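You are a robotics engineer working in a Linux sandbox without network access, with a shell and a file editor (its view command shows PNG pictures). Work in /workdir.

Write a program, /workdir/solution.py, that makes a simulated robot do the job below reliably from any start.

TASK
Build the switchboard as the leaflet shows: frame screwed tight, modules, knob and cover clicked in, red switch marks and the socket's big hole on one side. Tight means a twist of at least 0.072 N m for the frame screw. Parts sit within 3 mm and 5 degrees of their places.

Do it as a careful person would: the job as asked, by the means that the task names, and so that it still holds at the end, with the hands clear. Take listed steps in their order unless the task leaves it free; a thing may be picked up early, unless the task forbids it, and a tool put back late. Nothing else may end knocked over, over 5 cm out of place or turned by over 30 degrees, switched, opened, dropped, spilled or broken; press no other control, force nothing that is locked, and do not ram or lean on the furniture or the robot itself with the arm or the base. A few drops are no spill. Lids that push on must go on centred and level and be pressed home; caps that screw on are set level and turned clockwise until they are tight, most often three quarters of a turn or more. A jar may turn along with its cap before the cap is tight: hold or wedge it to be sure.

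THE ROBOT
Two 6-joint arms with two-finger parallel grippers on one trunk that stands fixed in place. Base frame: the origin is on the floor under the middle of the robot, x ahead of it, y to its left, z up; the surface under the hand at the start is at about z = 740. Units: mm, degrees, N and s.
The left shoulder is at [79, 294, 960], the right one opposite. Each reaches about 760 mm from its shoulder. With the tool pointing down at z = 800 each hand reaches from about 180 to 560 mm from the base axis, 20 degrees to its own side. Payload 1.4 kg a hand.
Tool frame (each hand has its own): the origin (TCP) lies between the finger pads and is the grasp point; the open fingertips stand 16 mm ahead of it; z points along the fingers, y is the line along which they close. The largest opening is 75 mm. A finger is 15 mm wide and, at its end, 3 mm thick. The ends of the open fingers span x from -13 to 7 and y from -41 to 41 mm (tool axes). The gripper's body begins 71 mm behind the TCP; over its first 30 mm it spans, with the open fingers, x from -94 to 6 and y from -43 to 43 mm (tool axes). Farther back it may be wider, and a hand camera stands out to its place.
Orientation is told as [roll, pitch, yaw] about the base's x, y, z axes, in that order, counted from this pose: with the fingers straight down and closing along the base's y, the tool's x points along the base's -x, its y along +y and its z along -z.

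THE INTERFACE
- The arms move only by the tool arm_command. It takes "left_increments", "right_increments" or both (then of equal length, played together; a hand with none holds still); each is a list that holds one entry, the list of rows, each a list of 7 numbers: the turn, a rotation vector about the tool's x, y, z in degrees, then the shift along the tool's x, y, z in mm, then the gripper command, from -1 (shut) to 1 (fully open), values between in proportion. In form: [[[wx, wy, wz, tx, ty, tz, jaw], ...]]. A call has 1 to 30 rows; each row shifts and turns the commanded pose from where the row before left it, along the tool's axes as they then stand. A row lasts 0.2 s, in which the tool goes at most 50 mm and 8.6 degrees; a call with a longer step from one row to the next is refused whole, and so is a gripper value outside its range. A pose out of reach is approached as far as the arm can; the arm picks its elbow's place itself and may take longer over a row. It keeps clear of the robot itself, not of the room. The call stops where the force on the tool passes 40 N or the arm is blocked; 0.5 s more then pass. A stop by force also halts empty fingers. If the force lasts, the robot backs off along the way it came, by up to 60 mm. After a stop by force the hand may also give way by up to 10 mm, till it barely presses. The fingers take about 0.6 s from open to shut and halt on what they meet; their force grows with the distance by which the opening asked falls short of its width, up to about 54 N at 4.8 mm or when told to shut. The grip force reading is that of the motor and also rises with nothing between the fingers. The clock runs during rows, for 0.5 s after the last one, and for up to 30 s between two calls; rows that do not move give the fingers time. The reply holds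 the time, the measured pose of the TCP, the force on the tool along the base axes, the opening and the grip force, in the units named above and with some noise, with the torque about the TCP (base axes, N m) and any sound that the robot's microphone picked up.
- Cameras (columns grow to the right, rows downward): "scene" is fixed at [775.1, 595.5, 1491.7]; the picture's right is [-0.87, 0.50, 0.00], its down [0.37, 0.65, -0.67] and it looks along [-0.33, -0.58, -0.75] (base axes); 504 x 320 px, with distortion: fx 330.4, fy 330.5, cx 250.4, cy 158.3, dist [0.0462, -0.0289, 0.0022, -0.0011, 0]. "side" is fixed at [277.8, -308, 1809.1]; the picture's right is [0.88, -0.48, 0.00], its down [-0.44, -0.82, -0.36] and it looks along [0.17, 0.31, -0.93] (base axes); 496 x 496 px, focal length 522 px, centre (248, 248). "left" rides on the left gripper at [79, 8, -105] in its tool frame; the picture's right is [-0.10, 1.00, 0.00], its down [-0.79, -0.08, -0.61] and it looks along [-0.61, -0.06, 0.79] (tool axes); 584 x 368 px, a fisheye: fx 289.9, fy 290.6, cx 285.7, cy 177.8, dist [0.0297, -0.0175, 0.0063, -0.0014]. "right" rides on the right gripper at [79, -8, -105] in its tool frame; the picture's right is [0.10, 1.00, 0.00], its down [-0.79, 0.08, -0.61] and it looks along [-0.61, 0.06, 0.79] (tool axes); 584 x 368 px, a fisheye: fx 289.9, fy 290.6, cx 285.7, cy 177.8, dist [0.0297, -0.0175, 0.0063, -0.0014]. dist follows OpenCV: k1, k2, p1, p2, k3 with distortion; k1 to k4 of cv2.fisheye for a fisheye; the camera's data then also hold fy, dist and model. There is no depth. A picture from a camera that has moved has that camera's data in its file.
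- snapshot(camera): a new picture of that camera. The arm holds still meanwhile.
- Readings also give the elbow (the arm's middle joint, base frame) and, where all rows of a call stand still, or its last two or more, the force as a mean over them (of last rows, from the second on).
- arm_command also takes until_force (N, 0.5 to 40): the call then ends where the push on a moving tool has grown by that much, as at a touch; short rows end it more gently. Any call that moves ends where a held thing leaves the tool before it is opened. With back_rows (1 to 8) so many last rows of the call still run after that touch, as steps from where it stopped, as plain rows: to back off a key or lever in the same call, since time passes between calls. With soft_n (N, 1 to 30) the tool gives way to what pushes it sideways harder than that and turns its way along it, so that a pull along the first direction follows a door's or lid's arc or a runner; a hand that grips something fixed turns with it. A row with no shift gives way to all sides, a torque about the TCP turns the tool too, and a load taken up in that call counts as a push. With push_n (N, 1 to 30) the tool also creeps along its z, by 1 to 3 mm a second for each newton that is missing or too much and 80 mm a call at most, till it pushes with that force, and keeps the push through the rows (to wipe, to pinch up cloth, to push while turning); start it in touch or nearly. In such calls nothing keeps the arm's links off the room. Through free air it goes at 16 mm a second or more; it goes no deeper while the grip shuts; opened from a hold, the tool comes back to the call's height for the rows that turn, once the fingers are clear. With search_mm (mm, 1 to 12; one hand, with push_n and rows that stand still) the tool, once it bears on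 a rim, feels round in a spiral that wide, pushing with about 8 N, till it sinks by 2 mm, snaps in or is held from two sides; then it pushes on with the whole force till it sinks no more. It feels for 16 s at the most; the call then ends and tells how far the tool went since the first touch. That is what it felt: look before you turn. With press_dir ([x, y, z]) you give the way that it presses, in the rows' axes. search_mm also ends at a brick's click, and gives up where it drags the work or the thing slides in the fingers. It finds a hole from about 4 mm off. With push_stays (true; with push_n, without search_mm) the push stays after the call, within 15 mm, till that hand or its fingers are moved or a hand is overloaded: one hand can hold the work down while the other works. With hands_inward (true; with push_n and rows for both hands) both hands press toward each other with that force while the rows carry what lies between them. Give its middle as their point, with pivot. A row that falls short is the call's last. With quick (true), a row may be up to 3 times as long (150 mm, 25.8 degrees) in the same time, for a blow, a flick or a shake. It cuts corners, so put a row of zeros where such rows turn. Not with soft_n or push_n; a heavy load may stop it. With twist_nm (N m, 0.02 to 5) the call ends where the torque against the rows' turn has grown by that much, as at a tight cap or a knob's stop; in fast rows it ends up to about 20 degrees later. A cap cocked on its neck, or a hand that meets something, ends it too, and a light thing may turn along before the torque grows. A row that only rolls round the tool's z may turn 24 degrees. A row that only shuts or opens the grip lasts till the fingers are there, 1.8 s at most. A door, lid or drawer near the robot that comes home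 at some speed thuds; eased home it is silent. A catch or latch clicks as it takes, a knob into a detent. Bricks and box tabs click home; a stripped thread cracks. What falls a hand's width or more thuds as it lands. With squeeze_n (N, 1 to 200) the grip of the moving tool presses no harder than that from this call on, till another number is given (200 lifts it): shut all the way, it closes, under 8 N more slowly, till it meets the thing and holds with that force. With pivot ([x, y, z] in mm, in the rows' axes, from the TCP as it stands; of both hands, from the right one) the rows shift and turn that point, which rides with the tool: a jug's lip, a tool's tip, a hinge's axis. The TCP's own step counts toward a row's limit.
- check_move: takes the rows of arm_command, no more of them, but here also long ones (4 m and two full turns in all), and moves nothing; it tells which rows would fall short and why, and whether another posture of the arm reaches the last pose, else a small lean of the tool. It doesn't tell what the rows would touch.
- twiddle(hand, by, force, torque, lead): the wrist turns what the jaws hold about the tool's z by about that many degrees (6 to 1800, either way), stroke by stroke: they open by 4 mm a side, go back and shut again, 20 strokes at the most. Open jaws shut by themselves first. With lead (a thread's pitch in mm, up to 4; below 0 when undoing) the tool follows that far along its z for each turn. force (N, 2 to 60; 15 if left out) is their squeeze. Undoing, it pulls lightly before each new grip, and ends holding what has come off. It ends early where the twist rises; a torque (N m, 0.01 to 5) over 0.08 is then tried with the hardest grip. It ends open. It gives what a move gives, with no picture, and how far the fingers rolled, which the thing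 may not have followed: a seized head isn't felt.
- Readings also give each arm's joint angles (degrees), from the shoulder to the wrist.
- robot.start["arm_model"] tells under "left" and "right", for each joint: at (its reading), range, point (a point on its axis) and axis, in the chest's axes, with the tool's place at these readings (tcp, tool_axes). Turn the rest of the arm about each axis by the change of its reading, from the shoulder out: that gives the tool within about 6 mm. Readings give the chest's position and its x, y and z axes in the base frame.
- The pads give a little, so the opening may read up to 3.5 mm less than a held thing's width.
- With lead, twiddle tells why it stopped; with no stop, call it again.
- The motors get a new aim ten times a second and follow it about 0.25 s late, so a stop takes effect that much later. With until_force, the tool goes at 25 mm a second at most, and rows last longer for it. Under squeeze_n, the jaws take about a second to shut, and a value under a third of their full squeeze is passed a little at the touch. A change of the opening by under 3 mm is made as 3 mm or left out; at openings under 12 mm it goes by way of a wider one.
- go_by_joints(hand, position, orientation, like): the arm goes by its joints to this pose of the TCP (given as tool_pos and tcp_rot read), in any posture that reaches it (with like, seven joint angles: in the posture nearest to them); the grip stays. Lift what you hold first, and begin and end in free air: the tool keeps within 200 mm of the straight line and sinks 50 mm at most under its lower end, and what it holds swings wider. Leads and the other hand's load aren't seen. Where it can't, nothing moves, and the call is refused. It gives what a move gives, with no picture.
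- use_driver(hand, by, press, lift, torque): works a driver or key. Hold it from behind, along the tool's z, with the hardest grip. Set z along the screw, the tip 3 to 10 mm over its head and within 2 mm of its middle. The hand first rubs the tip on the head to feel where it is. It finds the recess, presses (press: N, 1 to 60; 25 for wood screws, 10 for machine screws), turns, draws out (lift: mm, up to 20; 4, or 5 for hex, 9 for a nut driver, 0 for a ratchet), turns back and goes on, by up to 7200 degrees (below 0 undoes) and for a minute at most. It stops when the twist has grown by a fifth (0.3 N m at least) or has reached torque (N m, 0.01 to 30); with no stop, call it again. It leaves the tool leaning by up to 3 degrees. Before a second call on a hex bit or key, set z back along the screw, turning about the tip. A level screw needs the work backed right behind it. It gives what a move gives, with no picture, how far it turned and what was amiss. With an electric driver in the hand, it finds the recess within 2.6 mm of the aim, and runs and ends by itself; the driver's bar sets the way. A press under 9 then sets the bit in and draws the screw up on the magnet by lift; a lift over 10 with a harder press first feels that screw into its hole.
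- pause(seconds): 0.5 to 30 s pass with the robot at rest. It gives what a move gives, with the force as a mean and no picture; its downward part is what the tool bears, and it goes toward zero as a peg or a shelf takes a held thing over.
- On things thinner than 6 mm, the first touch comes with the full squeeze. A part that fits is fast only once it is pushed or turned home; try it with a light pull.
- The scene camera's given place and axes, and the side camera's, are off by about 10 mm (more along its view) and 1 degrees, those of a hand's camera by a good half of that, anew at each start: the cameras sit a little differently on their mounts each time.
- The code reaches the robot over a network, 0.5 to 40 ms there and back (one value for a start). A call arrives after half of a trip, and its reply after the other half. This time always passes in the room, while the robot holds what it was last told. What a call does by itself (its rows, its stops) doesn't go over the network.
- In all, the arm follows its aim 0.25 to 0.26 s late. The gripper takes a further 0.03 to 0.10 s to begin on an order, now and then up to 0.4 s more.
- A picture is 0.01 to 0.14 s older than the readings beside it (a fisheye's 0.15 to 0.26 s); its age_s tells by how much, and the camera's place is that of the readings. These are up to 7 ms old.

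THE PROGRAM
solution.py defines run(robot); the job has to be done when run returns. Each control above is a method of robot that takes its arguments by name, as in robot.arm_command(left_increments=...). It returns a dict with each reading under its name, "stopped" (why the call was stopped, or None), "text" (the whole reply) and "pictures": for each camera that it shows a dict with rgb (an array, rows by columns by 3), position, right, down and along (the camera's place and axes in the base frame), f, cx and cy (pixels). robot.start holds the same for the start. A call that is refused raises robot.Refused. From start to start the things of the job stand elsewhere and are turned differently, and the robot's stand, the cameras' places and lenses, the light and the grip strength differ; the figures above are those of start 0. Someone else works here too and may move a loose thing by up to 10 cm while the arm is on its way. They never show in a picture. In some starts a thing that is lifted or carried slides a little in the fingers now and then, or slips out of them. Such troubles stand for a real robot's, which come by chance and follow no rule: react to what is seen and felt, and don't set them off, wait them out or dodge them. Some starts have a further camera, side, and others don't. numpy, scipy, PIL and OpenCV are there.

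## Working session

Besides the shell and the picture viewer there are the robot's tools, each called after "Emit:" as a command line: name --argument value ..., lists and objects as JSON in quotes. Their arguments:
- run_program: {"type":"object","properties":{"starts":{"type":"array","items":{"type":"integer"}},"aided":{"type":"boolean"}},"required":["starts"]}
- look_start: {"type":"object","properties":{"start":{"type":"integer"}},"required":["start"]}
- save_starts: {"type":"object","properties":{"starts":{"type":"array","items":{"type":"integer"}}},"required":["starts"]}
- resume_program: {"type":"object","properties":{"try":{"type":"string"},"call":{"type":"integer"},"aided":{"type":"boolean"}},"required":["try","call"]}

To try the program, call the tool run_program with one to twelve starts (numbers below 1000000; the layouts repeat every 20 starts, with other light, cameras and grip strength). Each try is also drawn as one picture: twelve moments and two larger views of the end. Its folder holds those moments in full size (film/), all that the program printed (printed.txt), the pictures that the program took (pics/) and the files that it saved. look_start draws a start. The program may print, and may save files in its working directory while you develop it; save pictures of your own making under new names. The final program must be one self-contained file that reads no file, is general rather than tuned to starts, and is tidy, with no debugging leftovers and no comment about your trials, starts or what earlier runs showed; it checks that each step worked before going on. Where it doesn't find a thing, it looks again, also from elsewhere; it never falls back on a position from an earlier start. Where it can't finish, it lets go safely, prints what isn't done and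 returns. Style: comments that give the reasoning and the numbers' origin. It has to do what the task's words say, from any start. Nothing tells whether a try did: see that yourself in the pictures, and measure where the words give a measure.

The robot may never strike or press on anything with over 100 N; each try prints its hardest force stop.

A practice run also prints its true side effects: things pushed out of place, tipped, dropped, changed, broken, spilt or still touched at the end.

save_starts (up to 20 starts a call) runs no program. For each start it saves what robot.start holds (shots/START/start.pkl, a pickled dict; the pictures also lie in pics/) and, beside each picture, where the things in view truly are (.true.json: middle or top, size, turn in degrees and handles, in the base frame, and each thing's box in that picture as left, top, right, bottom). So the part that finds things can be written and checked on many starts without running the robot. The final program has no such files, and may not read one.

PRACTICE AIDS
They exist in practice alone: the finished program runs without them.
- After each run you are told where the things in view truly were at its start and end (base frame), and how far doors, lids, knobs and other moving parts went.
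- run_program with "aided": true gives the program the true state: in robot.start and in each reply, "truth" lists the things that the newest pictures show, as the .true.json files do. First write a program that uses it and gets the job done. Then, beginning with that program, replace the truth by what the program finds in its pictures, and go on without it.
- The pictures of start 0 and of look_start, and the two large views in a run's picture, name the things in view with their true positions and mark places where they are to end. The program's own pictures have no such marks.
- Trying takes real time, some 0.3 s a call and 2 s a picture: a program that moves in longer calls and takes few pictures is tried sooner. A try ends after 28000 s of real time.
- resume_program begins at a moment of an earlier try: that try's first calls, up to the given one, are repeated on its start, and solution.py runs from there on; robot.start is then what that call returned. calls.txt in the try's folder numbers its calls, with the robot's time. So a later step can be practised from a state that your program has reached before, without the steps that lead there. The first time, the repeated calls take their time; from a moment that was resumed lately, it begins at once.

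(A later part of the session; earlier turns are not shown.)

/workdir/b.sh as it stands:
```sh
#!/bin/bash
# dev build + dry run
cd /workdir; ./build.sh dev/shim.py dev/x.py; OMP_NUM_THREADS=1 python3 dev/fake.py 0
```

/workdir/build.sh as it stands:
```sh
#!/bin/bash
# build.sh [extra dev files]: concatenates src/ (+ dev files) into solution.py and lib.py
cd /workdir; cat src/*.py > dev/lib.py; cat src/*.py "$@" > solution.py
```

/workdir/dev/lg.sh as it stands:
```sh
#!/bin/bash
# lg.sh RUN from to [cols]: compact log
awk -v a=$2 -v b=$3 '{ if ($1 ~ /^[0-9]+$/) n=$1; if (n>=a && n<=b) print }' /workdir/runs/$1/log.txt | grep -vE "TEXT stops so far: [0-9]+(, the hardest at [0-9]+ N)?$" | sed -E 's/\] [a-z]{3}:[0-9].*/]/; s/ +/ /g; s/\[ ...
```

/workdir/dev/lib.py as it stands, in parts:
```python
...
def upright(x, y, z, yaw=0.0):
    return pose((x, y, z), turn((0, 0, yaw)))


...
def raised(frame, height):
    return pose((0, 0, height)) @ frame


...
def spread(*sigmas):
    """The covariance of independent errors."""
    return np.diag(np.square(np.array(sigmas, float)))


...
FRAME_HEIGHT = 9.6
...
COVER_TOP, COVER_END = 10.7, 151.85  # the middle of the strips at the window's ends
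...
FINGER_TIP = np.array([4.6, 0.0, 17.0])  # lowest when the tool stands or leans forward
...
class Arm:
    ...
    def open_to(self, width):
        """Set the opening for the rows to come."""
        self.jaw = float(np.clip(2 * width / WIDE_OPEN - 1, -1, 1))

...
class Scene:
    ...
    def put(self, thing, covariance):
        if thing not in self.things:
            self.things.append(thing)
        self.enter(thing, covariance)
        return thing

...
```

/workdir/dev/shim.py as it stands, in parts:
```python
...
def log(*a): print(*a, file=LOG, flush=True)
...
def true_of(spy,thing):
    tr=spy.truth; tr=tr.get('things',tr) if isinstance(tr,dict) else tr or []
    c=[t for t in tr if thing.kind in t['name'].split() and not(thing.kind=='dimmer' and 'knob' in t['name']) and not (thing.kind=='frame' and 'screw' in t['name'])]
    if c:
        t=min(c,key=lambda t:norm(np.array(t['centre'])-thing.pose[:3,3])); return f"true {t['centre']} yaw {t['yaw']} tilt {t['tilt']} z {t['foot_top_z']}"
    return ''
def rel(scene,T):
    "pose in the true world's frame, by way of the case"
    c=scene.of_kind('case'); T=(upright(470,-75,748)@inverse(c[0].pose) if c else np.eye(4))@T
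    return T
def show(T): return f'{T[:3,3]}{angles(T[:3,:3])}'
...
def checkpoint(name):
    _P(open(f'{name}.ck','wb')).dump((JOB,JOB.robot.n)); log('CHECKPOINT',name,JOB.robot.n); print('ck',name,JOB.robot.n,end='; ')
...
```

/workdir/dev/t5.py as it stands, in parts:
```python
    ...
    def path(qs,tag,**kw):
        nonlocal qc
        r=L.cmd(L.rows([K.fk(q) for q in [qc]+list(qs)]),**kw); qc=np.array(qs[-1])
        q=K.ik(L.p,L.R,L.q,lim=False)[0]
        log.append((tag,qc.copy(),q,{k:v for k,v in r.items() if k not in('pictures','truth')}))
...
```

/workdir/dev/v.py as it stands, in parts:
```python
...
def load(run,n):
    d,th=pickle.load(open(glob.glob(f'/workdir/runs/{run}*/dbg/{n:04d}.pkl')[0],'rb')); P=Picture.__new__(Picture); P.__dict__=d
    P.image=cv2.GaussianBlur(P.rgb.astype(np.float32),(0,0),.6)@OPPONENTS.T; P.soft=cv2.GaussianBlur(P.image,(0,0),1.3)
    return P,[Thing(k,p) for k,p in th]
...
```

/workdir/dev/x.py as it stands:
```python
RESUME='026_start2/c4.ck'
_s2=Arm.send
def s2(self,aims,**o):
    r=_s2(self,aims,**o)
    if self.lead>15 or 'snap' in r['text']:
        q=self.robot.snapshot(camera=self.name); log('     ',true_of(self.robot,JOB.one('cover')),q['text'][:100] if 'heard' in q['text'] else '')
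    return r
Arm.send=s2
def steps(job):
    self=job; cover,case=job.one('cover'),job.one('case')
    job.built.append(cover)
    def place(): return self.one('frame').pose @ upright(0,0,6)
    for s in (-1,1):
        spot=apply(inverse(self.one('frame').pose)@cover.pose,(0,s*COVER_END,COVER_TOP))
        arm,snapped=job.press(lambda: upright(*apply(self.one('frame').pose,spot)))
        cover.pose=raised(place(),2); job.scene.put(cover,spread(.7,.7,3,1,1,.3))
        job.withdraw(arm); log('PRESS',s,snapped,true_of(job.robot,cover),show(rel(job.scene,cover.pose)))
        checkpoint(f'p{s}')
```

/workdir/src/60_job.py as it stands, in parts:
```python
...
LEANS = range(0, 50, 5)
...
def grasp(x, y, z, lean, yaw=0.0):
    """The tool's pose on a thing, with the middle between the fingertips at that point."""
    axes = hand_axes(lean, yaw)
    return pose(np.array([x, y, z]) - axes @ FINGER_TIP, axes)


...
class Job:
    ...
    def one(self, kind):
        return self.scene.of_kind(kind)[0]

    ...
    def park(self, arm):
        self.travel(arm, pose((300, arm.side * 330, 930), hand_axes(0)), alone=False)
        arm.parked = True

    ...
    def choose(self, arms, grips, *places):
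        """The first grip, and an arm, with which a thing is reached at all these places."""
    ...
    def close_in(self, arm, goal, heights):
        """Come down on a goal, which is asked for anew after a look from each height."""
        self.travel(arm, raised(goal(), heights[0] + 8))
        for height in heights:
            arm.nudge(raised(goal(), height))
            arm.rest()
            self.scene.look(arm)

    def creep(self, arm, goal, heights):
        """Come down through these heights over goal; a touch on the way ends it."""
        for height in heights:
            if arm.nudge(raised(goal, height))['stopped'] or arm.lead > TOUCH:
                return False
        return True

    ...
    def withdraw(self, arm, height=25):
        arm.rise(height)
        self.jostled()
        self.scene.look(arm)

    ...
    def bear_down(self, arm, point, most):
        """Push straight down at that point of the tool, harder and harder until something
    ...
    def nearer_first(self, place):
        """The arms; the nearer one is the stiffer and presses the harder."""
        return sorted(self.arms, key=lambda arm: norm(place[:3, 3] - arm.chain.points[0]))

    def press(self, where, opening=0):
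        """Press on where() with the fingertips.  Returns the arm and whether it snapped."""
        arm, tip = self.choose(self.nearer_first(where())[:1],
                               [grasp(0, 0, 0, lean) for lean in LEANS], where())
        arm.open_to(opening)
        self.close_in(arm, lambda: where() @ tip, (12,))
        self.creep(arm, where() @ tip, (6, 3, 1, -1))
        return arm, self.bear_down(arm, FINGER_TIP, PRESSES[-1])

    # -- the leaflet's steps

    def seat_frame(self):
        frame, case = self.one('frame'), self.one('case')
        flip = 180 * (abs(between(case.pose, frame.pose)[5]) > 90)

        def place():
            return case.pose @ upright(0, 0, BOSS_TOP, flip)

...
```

```bash
cd /workdir && dev/lg.sh 027_start2 1274 1400 150
```

```text
1274 l 9 [280.4 324.4 906.4] lag [-3.5 0.7 6.9] F [2.9 -1.2 0.8] w 75.0 
1275 r 7 [470.5 -227.1 824.] lag [0.3 -0.3 0.3] F [-0.9 1.5 -0.4] w 0.0 
1276 r 2 [471.4 -226.1 818.1] lag [-0.4 -1.4 -1.7] F [4. 0. 1.2] w 0.0 miss [0.8 1.1 2.]
1277 r 1 [471.5 -227. 818.4] lag [-0.5 -0.6 -2.] F [-2.6 0.6 -0.3] w 0.0 
1278 LOOK right [0.8 0.4 0.3 0.1 -0.1 0.]
1279 r 2 [470.6 -227.6 809.4] lag [-0.6 -0.2 -1.2] F [0.5 0. 0.6] w 0.0 miss [0. -0.3 -0.8]
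1280 r 1 [469.6 -227.1 805.9] lag [0.3 -0.5 -0.] F [-2.4 -0.1 -0.5] w 0.0 miss [-0.8 0.3 -1.3]
1281 r 1 [471.9 -227.1 805.6] lag [-1. -0.8 -0.4] F [0.4 0.3 0.3] w 0.0 miss [1.3 0.2 0.4]
1282 r 1 [471.7 -226.9 803.4] lag [-2. -1.2 -0.7] F [6. 1.3 0.7] w 0.0 miss [1. 0.4 0.3]
1283 r 5 [471.2 -227.8 800.9] lag [-7.2 -1.7 -15.8] F [-1.7 0.7 5.5] w 0.0 
 true [470.0, -76.0, 803.0] yaw -90.0 tilt 2 z [792.0, 814.0] 
1285 r 4 [470.9 -227.3 800.4] lag [-10.8 -2.5 -27.6] F [-1.3 -0.2 11.1] w 0.0 
 true [470.0, -75.0, 799.0] yaw -90.0 tilt 0 z [792.0, 806.0] 
1287 r 4 [470.8 -227.3 800.] lag [-14.5 -3.3 -38.] F [-1.9 -1.5 15.4] w 0.0 
 true [470.0, -75.0, 799.0] yaw -90.0 tilt 0 z [792.0, 806.0] 
1289 r 4 [470.9 -227.4 799.7] lag [-17.5 -3.6 -45.5] F [1. -0.1 18.4] w 0.0 
 true [470.0, -75.0, 799.0] yaw -90.0 tilt 0 z [792.0, 806.0] 
1291 r 4 [470.7 -227. 799.4] lag [-20.2 -4.5 -53.3] F [-2.6 -0.4 20.8] w 0.0 
 true [470.0, -75.0, 799.0] yaw -90.0 tilt 0 z [792.0, 806.0] 
1293 r 4 [470.8 -227.6 799.2] lag [-22.7 -4.4 -61.] F [-2.8 0.2 23.5] w 0.0 
 true [470.0, -75.0, 799.0] yaw -90.0 tilt 0 z [792.0, 806.0] 
1295 r 4 [470.5 -226.8 798.8] lag [-24.3 -5.4 -68.6] F [-1.3 -0.4 26.4] w 0.0 
 true [471.0, -75.0, 799.0] yaw -90.0 tilt 0 z [792.0, 806.0] 
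1297 r 3 [470.2 -227.1 797.9] lag [-25.7 -5.8 -72.9] F [-3. -0.9 28.6] w 0.0 
 true [471.0, -75.0, 799.0] yaw -90.0 tilt 0 z [792.0, 806.0] 
1299 r 3 [468.9 -227.3 794.5] lag [-25.4 -5.8 -75.7] F [-4.4 0. 30.] w 0.0 
 true [471.0, -75.0, 799.0] yaw -90.0 tilt 0 z [792.0, 806.0] 
1301 r 4 [468. -227.8 793.8] lag [-23.3 -5.3 -83.7] F [-5. -0.9 31.6] w 0.0 
 true [471.0, -75.0, 799.0] yaw -90.0 tilt 0 z [792.0, 806.0] 
1303 r 7 [472.4 -226.7 802.5] lag [4.2 1. 0.7] F [-4.4 -1.2 1.8] w 0.0 
1304 r 4 [471. -226.8 822.9] lag [1.4 0.1 4.6] F [-0.8 0.2 -0.5] w 0.0 
1305 r 1 [471.1 -226.8 822.8] lag [1.3 0.2 4.8] F [-0.4 -0.6 -0.4] w 0.0 
1306 LOOK right [0. 0. -0.2 0. 0.1 0.]
 moved cover [0. 0.2 4.4 -0.2 1.2 0.] [470.1 -75.6 794.4][-0.2 1.4 0.1] true [471.0, -75.0, 799.0] yaw -90.0 tilt 0 z [793.0, 804.0]
PRESS -1 False true [471.0, -75.0, 799.0] yaw -90.0 tilt 0 z [793.0, 804.0] [470.1 -75.6 794.4][-0.2 1.4 0.1]
CHECKPOINT p-1 1306
1307 r 7 [307.3 -333.6 909.4] lag [-2.4 -1.2 3.6] F [2.6 0.2 -1.8] w 0.0 
1308 l 11 [471.3 77.1 821.8] lag [-1.1 -1. 2.7] F [-5.2 3.2 -0.6] w 0.0 
1309 l 2 [470. 75.4 817.2] lag [-0.9 -0.1 2.] F [-2. 1.3 0.3] w 0.0 miss [-0.3 -0.9 0.7]
1310 l 1 [470. 75.3 817.3] lag [-0.9 0. 1.9] F [-1.4 2.1 0.1] w 0.0 
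1311 LOOK left [-0.5 1. 0.5 0.2 0.1 0.1]
1312 l 2 [472.5 76.1 812.5] lag [-3.1 0. -0.1] F [8. -3.4 0.6] w 0.0 miss [2.2 -0.1 1.9]
1313 l 2 [469.1 76.1 805.2] lag [-2.1 0.2 2.3] F [-0.1 0.8 0.6] w 0.0 miss [-1.1 -0.1 -2.3]
1314 l 1 [469.4 76.7 804.6] lag [-1.3 -0.3 3.3] F [-7.2 3.8 -0.4] w 0.0 miss [-0.8 0.5 -1.]
1315 l 1 [470. 76.5 804.2] lag [-1.1 -0.6 2.6] F [-2.9 1.9 -0.6] w 0.0 miss [-0.2 0.3 0.7]
1316 l 5 [469.3 77.2 800.9] lag [-8.7 4.1 -14.9] F [1.7 -1.5 6.4] w 0.0 
1317 l 5 [469.2 76.7 800.1] lag [-13.7 7.6 -29.2] F [-0.4 -0.3 10.2] w 0.0 
 true [471.0, -75.0, 799.0] yaw -90.0 tilt 0 z [792.0, 806.0] 
1319 l 4 [468.7 76.7 799.3] lag [-18.6 11.2 -41.3] F [-1. 0.5 14.4] w 0.0 
 true [471.0, -75.0, 799.0] yaw -90.0 tilt 0 z [792.0, 806.0] 
1321 l 4 [468.7 77. 798.8] lag [-22.2 13.6 -50.3] F [-0.5 0.6 16.7] w 0.0 
 true [471.0, -75.0, 799.0] yaw -90.0 tilt 0 z [792.0, 806.0] 
1323 l 4 [468.7 77. 798.2] lag [-25.5 15.7 -59.2] F [-2.8 2.1 19.9] w 0.0 
 true [471.0, -75.0, 799.0] yaw -90.0 tilt 0 z [792.0, 806.0] 
1325 l 4 [468.6 77.1 797.7] lag [-28.6 17.8 -68.2] F [-1.4 0.5 23.9] w 0.0 
 true [471.0, -75.0, 799.0] yaw -90.0 tilt 0 z [792.0, 806.0] 
1327 l 4 [467.9 77.2 797.2] lag [-31.9 20.4 -76.8] F [-2.5 1.9 26.3] w 0.0 
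 true [471.0, -75.0, 799.0] yaw -90.0 tilt 0 z [792.0, 806.0] 
1329 l 3 [467.6 77.6 795.2] lag [-32.8 20.9 -81.1] F [-3.9 3.1 26.7] w 0.0 
 true [471.0, -75.0, 799.0] yaw -90.0 tilt 0 z [792.0, 806.0] 
1331 l 4 [465.7 78.5 791.4] lag [-31.7 20.7 -85.2] F [-3.4 2.4 28.1] w 0.0 
 true [471.0, -76.0, 799.0] yaw -90.0 tilt 0 z [792.0, 806.0] 
1333 TEXT stopped in row 4 (left hand): the arm was blocked (hand on something outside); the commanded pose is now the measured one
1333 l 4 [469.2 76.8 801.9] lag [-31.6 20.7 -106.] F [4.1 -2.2 2.3] w 0.0 
1334 l 5 [464.4 78.8 818.1] lag [4.3 -1.5 16.9] F [-8.3 5.6 -1.1] w 0.0 
1335 l 1 [464.8 79.1 818.3] lag [3.9 -1.9 16.6] F [-0.3 0.5 -0.5] w 0.0 
1336 LOOK left [0. 0.2 0.3 0. 0.1 0.]
 moved cover [0.1 0.4 4.2 -0.2 0.8 0.2] [470.2 -74.9 794.1][-0.2 1. 0.3] true [471.0, -75.0, 799.0] yaw -90.0 tilt 0 z [793.0, 804.0]
PRESS 1 False true [471.0, -75.0, 799.0] yaw -90.0 tilt 0 z [793.0, 804.0] [470.2 -74.9 794.1][-0.2 1. 0.3]
CHECKPOINT p1 1336
```

```bash
cd /workdir && python3 - <<'EOF'
p='src/60_job.py'; s=open(p).read()
a=s.index("    def press(self"); b=s.index("    # -- the leaflet's steps")
s=s[:a]+'''    def press(self, where, most, opening=0, across=False):
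        """Press on where() with the fingertips.  Returns the arm and whether it snapped."""
        arm = self.nearer_first(where())[0]
        # At a lean of 15 degrees the fingertips lie under the soft wrist and do not bend it.
        tips = [grasp(0, 0, 0, lean, -90 * arm.side * across) for lean in LEANS[3:]]
        arm, tip = self.choose([arm], tips, where())
        arm.open_to(opening)
        self.close_in(arm, lambda: where() @ tip, (12,))
        self.creep(arm, where() @ tip, (6, 3, 1, -1))
        return arm, self.bear_down(arm, FINGER_TIP, most)

'''+s[b:]
open(p,'w').write(s)
p='dev/x.py'; s=open(p).read()
a=s.index("    def place()")
s=s[:a]+'''    def place(): return self.one('frame').pose @ upright(0,0,FRAME_HEIGHT)
    arm,snapped=job.press(lambda: raised(place(),COVER_TOP+1),28,60,True)
    cover.pose=raised(place(),1); job.scene.put(cover,spread(.7,.7,1,.5,.5,.3))
    job.withdraw(arm); log('PRESS',snapped,true_of(job.robot,cover),show(rel(job.scene,cover.pose)))
    job.park(arm); checkpoint('done')
'''
open(p,'w').write(s)
EOF
./b.sh | tail -5
```

```text
ck done 1289; real 0 s
fake ok
```

Emit:
resume_program --try "026_start2" --call 1273 --aided true

```text
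start 2: the program ran to its end; ended at 1611 s after 24 calls; force stops 0; side effects: none; picture: runs/028_start2/film.png
truly, at the start (base frame, mm): module frame middle [575.0, -75.0, 763.0], turned -90.0 degrees; fuse module middle [460.0, 145.0, 765.0], turned -90.0 degrees; indicator module middle [460.0, 265.0, 765.0], turned -90.0 degrees; switch module middle [550.0, 145.0, 765.0], turned -90.0 degrees; switch module middle [550.0, 205.0, 765.0], turned -90.0 degrees; switch module middle [550.0, 265.0, 765.0], turned -90.0 degrees; switch module middle [640.0, 205.0, 765.0], turned -90.0 degrees; bell module middle [460.0, 205.0, 765.0], turned -90.0 degrees; dimmer module middle [460.0, -310.0, 768.0], turned -90.0 degrees; socket module middle [460.0, -395.0, 763.0], turned -90.0 degrees; dimmer knob middle [545.0, -310.0, 756.0], turned -90.0 degrees; cover plate middle [680.0, -75.0, 763.0], turned -90.0 degrees; yellow t-shirt middle [549.0, 492.0, 772.0], its own corners (two of the hem, then the upper outer ends) [[545.0, 571.0, 741.0], [553.0, 499.0, 741.0], [451.0, 443.0, 741.0], [626.0, 547.0, 741.0]], the middle of its top edge [526.0, 408.0, 745.0], 20% lying open
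truly, at the end (base frame, mm): module frame middle [471.0, -75.0, 787.0], turned -90.0 degrees; fuse module middle [471.0, 50.0, 789.0], turned -90.0 degrees; indicator module middle [471.0, 25.0, 789.0], turned -90.0 degrees; switch module middle [471.0, 0.0, 789.0], turned -90.0 degrees; switch module middle [471.0, -25.0, 789.0], turned -90.0 degrees; switch module middle [471.0, -75.0, 789.0], turned -90.0 degrees; switch module middle [471.0, -50.0, 789.0], turned -90.0 degrees; bell module middle [471.0, -100.0, 789.0], turned -90.0 degrees; dimmer module middle [471.0, -138.0, 793.0], turned -90.0 degrees; socket module middle [471.0, -188.0, 788.0], turned -90.0 degrees; dimmer knob middle [471.0, -138.0, 811.0], turned -90.0 degrees; cover plate middle [471.0, -75.0, 798.0], turned -90.0 degrees; switchboard case middle [470.0, -75.0, 768.0], turned -90.0 degrees; yellow t-shirt middle [549.0, 492.0, 772.0], its own corners (two of the hem, then the upper outer ends) [[545.0, 571.0, 741.0], [553.0, 499.0, 741.0], [451.0, 443.0, 741.0], [626.0, 547.0, 741.0]], the middle of its top edge [526.0, 408.0, 745.0], 20% lying open; cross screwdriver middle [620.0, -410.0, 763.0], turned -180.0 degrees; switchboard board middle [570.0, -75.0, 749.0], turned -90.0 degrees
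ck done 1297; real 42 s
```

```bash
cd /workdir && dev/lg.sh 028_start2 1274 1400 150
```

```text
1274 l 9 [280.3 323.9 907.2] lag [-3.4 1.2 6.1] F [1.3 -1.5 0.6] w 75.0 
1275 r 17 [471.7 -78. 822.3] lag [-1.1 2.6 1.1] F [-10.3 -5.9 -1.2] w 59.8 
1276 r 2 [469.9 -74.5 816.4] lag [-0.6 1.8 -0.1] F [-9.6 -5.4 -0.1] w 59.8 miss [-0.5 0.9 1.2]
1277 r 1 [470.1 -74.5 816.3] lag [-0.8 1.9 -0.] F [-2.7 -2.2 -0.6] w 59.8 
1278 LOOK right [1.1 -1.3 -0.6 0. 0.2 0.1]
1279 r 2 [471.4 -75.2 810.1] lag [-1.7 1.8 -0.8] F [4.2 2. 0.7] w 59.8 miss [0.9 0.1 0.8]
1280 r 1 [469.9 -74.5 806.] lag [-1.2 1. -0.6] F [1.1 -0.2 1.1] w 59.8 miss [-0.5 0.8 -0.2]
1281 r 1 [471.1 -74.6 804.7] lag [-1.8 0.3 -1.1] F [3.1 1.5 0.] w 59.8 miss [0.7 0.7 0.5]
1282 r 1 [471. -75.2 803.5] lag [-2.3 0.2 -2.3] F [-4.4 -1.8 1.3] w 59.8 miss [0.5 0. 1.2]
1283 r 6 [470.6 -75.6 802.6] lag [-12.8 -5.4 -22.3] F [1.9 1. 8.2] w 59.8 
 true [471.0, -75.0, 799.0] yaw -90.0 tilt 0 z [793.0, 804.0] 
1285 r 4 [470.2 -75.2 802.1] lag [-19.7 -9.7 -34.4] F [1.4 0. 12.1] w 59.8 
 true [470.0, -75.0, 799.0] yaw -90.0 tilt 0 z [793.0, 804.0] 
1287 r 4 [470. -75.7 801.2] lag [-26.7 -13.5 -45.9] F [0.9 0. 15.6] w 59.8 
 true [470.0, -75.0, 798.0] yaw -90.0 tilt 0 z [793.0, 804.0] 
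1289 r 4 [470. -75.9 800.7] lag [-32. -16.3 -54.9] F [-2.6 -1.3 17.8] w 59.8 
 true [471.0, -75.0, 798.0] yaw -90.0 tilt 0 z [793.0, 804.0] 
1291 TEXT heard: snap
1291 r 4 [470.3 -76.3 799.3] lag [-37. -18.3 -62.7] F [-3. -1.1 21.4] w 59.8 
 true [471.0, -75.0, 797.0] yaw -90.0 tilt 0 z [792.0, 803.0] 
1293 r 5 [470.9 -74.2 802.7] lag [-0.2 0.3 1.6] F [-1.1 -1.2 0.1] w 59.8 
1294 r 3 [469.9 -74.6 821.4] lag [0.9 0.3 6.3] F [-1.7 -1.6 -0.9] w 59.8 
1295 r 1 [470. -74.6 821.5] lag [0.8 0.3 6.3] F [-0.7 -0.1 -1.3] w 59.8 
1296 LOOK right [0.1 -0. -0.2 -0.1 0.1 0.]
PRESS True true [471.0, -75.0, 798.0] yaw -90.0 tilt 0 z [792.0, 803.0] [470.7 -75.3 792.8][-0.4 0. 0.1]
1297 r 16 [306.4 -333.9 909.8] lag [-0.7 -0.5 3.1] F [-5.2 0.5 -2.3] w 59.8 
CHECKPOINT done 1297
```

```bash
cd /workdir
dev/lg.sh 024_start2 796 812 150
```

```text
796 l 7 [469.3 -50.1 811.3] lag [-18. 12.7 -29.6] F [-0.7 -0.1 5.7] w 0.0 
 F 6 true [470.0, -50.0, 796.0] yaw -90.0 tilt 1 z [778.0, 814.0]
798 l 6 [468.2 -50.7 809.4] lag [-27.9 20.7 -48.3] F [-2.8 1.8 10.1] w 0.0 
 F 10 true [470.0, -50.0, 795.0] yaw -90.0 tilt 2 z [777.0, 813.0]
800 l 5 [467.5 -51.1 806.7] lag [-37.6 29.3 -64.1] F [-2.8 2.2 13.7] w 0.0 
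 F 14 true [470.0, -50.0, 794.0] yaw -90.0 tilt 3 z [775.0, 812.0]
802 l 5 [467.3 -50.5 803.] lag [-44.6 35. -74.8] F [-1. 0.8 17.] w 0.0 
 F 17 true [470.0, -50.0, 790.0] yaw -90.0 tilt 3 z [772.0, 809.0]
804 l 5 [468.5 -50.1 801.] lag [-52.7 40.3 -87.9] F [-3. 1.7 20.6] w 0.0 
 F 20 true [470.0, -50.0, 789.0] yaw -90.0 tilt 0 z [772.0, 806.0]
806 l 5 [467.1 -48.9 798.5] lag [-59.3 44.5 -98.5] F [-2.6 1.2 24.8] w 0.0 
 F 23 true [470.0, -50.0, 789.0] yaw -90.0 tilt 0 z [772.0, 806.0]
808 TEXT stopped in row 4 (left hand): the arm was blocked (hand on something outside); the commanded pose is now the measured one
808 l 4 [471.4 -50.6 805.4] lag [-69.5 50.4 -118.7] F [1.2 -1.4 4.] w 0.0 
 F 26 true [471.0, -50.0, 789.0] yaw -90.0 tilt 0 z [772.0, 806.0]
810 l 4 [465.9 -46.7 815.5] lag [5. -3.5 15.] F [-1.7 1.1 -1.] w 0.0 
811 l 1 [465.9 -46.8 815.3] lag [5. -3.4 15.2] F [-1. 1.3 -0.1] w 0.0 
812 LOOK left [0.4 -0.3 0.1 0. -0. 0.]
RESULT switch False
CHECKPOINT m4 812
```

```bash
cd /workdir && python3 - <<'EOF'
import json,glob,os,re
for run in ('022_start0','022_start2','022_start5'):
    print(run)
    out=[]
    for f in sorted(glob.glob(f'runs/{run}/pics/*.true.json'),key=lambda f:int(os.path.basename(f).split('_')[0])):
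        d=json.load(open(f)); d=d.get('things',d) if isinstance(d,dict) else d
        for t in d:
            if 'frame screw' in t['name'] and t['centre'][0]<500:
                out.append((os.path.basename(f).split('_')[0],t['centre'][1],t['foot_top_z'][0],t['yaw']))
    for side in (1,-1):
        last=None; s=[]
        for n,y,z,yaw in out:
            if y*side>0 and (z,yaw)!=last: s.append(f'{n}:{z:.0f}/{yaw:.0f}'); last=(z,yaw)
        print('  ',side,' '.join(s))
EOF
ls runs/022_start2/pics | head -5; grep -E "twist|stopped" runs/022_start2/log.txt | cut -c1-210 | awk 'NR>0' | tail -32
```

```text
022_start0
   1 
   -1 
022_start2
   1 
   -1 
022_start5
   1 
   -1 
000_left.json
000_left.png
000_right.json
000_right.png
000_scene.json
211 l 28 tip [472.   75.  791.5] lag [-1.1 -0.4  0.5] F [-1.2  0.7  1. ] Tz 0.11 w 7.6 g 54.3  {'twist_nm': 0.09}
220 l 28 tip [472.1  75.1 793.3] lag [-1.1 -0.6 -1.4] F [-5.2  3.8  0.8] Tz 0.09 w 7.6 g 54.3  {'twist_nm': 0.09}
229 l 28 tip [471.8  74.  793.3] lag [-0.6  0.5 -1.4] F [ 4.5 -2.7  1.9] Tz 0.06 w 7.6 g 54.3  {'twist_nm': 0.09}
238 l 28 tip [470.8  74.  793.3] lag [ 0.4  0.6 -1.4] F [-8.6  6.1  0.4] Tz 0.06 w 7.6 g 54.0  {'twist_nm': 0.09}
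247 l 28 tip [472.   74.3 794.2] lag [-0.8  0.2 -2.3] F [ 8.3 -5.4  0.6] Tz 0.1 w 7.6 g 54.0  {'twist_nm': 0.09}
256 l 28 tip [471.   72.9 795. ] lag [ 0.1  1.6 -3.1] F [10.  -6.   0.6] Tz 0.1 w 7.3 g 53.8  {'twist_nm': 0.09}
265 l 28 tip [472.1  75.2 793.1] lag [-0.9 -0.7 -1.2] F [ 2.6 -2.2  2.6] Tz 0.08 w 7.6 g 54.6  {'twist_nm': 0.09}
274 l 28 tip [472.5  75.2 793.6] lag [-1.2 -0.7 -1.7] F [ 6.5 -4.   2.7] Tz 0.07 w 7.3 g 53.7  {'twist_nm': 0.09}
283 l 28 tip [472.2  75.9 793.5] lag [-1.  -1.4 -1.6] F [ 3.8 -2.5  1.4] Tz 0.08 w 7.3 g 54.3  {'twist_nm': 0.09}
292 l 28 tip [474.8  73.3 796.4] lag [-3.3  1.  -4.5] F [ 3.2 -2.5  2.5] Tz 0.07 w 0.0 g 38.7  {'twist_nm': 0.09}
301 l 28 tip [473.5  74.  795.7] lag [-2.1  0.4 -3.7] F [-6.8  3.5  1.1] Tz 0.04 w 0.0 g 42.2  {'twist_nm': 0.09}
310 l 28 tip [472.4  75.7 793.6] lag [-1.1 -1.3 -1.6] F [ 5.2 -2.8  1.3] Tz 0.02 w 7.3 g 53.7  {'twist_nm': 0.09}
319    TEXT stopped in row 3 (left hand): the held thing left the tool; the commanded pose is now the measured one
319 l 28 tip [469.4  69.6 795.1] lag [-1.9 -1.  -3.7] F [-2.6  0.3 -0.7] Tz 0.05 w 0.0 g 37.8  {'twist_nm': 0.09}
328 l 10 tip [467.8  72.5 793.3] lag [ 0.2 -0.  -1.3] F [ 9.9 -5.7  0.2] Tz 0.14 w 7.6 g 53.9  {'twist_nm': 0.13}
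352 r 28 tip [ 470.2 -222.1  791.4] lag [0.2 1.7 0.4] F [ 8.2 -0.5 -1.2] Tz 0.08 w 7.6 g 53.6  {'twist_nm': 0.09}
361 r 28 tip [ 469.9 -219.8  794. ] lag [ 0.4 -0.5 -2. ] F [-2.6 -1.   1.1] Tz 0.08 w 7.6 g 54.0  {'twist_nm': 0.09}
370 r 28 tip [ 470.  -220.9  793.3] lag [ 0.2  0.6 -1.3] F [3.  0.4 1.3] Tz 0.07 w 7.8 g 54.2  {'twist_nm': 0.09}
379 r 28 tip [ 469.8 -220.4  792.9] lag [ 0.3  0.1 -0.9] F [ 4.  -0.3  0.6] Tz 0.06 w 7.6 g 53.9  {'twist_nm': 0.09}
388 r 28 tip [ 469.6 -220.4  792.3] lag [ 0.5  0.1 -0.4] F [ 4.  -0.5  0.8] Tz 0.09 w 7.6 g 54.1  {'twist_nm': 0.09}
397 r 28 tip [ 471.1 -221.6  793.5] lag [-0.9  1.3 -1.6] F [8.1 0.2 0. ] Tz 0.06 w 7.3 g 53.7  {'twist_nm': 0.09}
406 r 28 tip [ 471.1 -221.6  794. ] lag [-0.9  1.3 -2.1] F [7.2 0.8 0. ] Tz 0.06 w 7.3 g 53.7  {'twist_nm': 0.09}
415 r 28 tip [ 470.3 -221.2  793.6] lag [-0.2  0.8 -1.7] F [-0.7  0.4  2.2] Tz 0.1 w 7.3 g 54.0  {'twist_nm': 0.09}
424 r 28 tip [ 470.1 -219.7  792.1] lag [ 0.1 -0.6 -0.2] F [7.  0.5 1.2] Tz 0.07 w 7.5 g 54.1  {'twist_nm': 0.09}
433 r 28 tip [ 470.4 -222.   791.4] lag [-0.3  1.6  0.4] F [-1.1 -0.3  2.3] Tz 0.06 w 7.3 g 54.7  {'twist_nm': 0.09}
442    TEXT stopped in row 10 (right hand): the torque grew by the amount asked; the commanded pose is now the measured one
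442 r 28 tip [ 468.1 -224.2  792.2] lag [ 3.6 -2.9 -2. ] F [2.6 0.8 1.4] Tz -0.01 w 7.3 g 54.0  {'twist_nm': 0.09}
451 r 10 tip [ 468.5 -224.   794.5] lag [ 0.4  0.  -2.5] F [-6.4 -1.9  0.7] Tz 0.04 w 0.0 g 37.0  {'twist_nm': 0.13}
```

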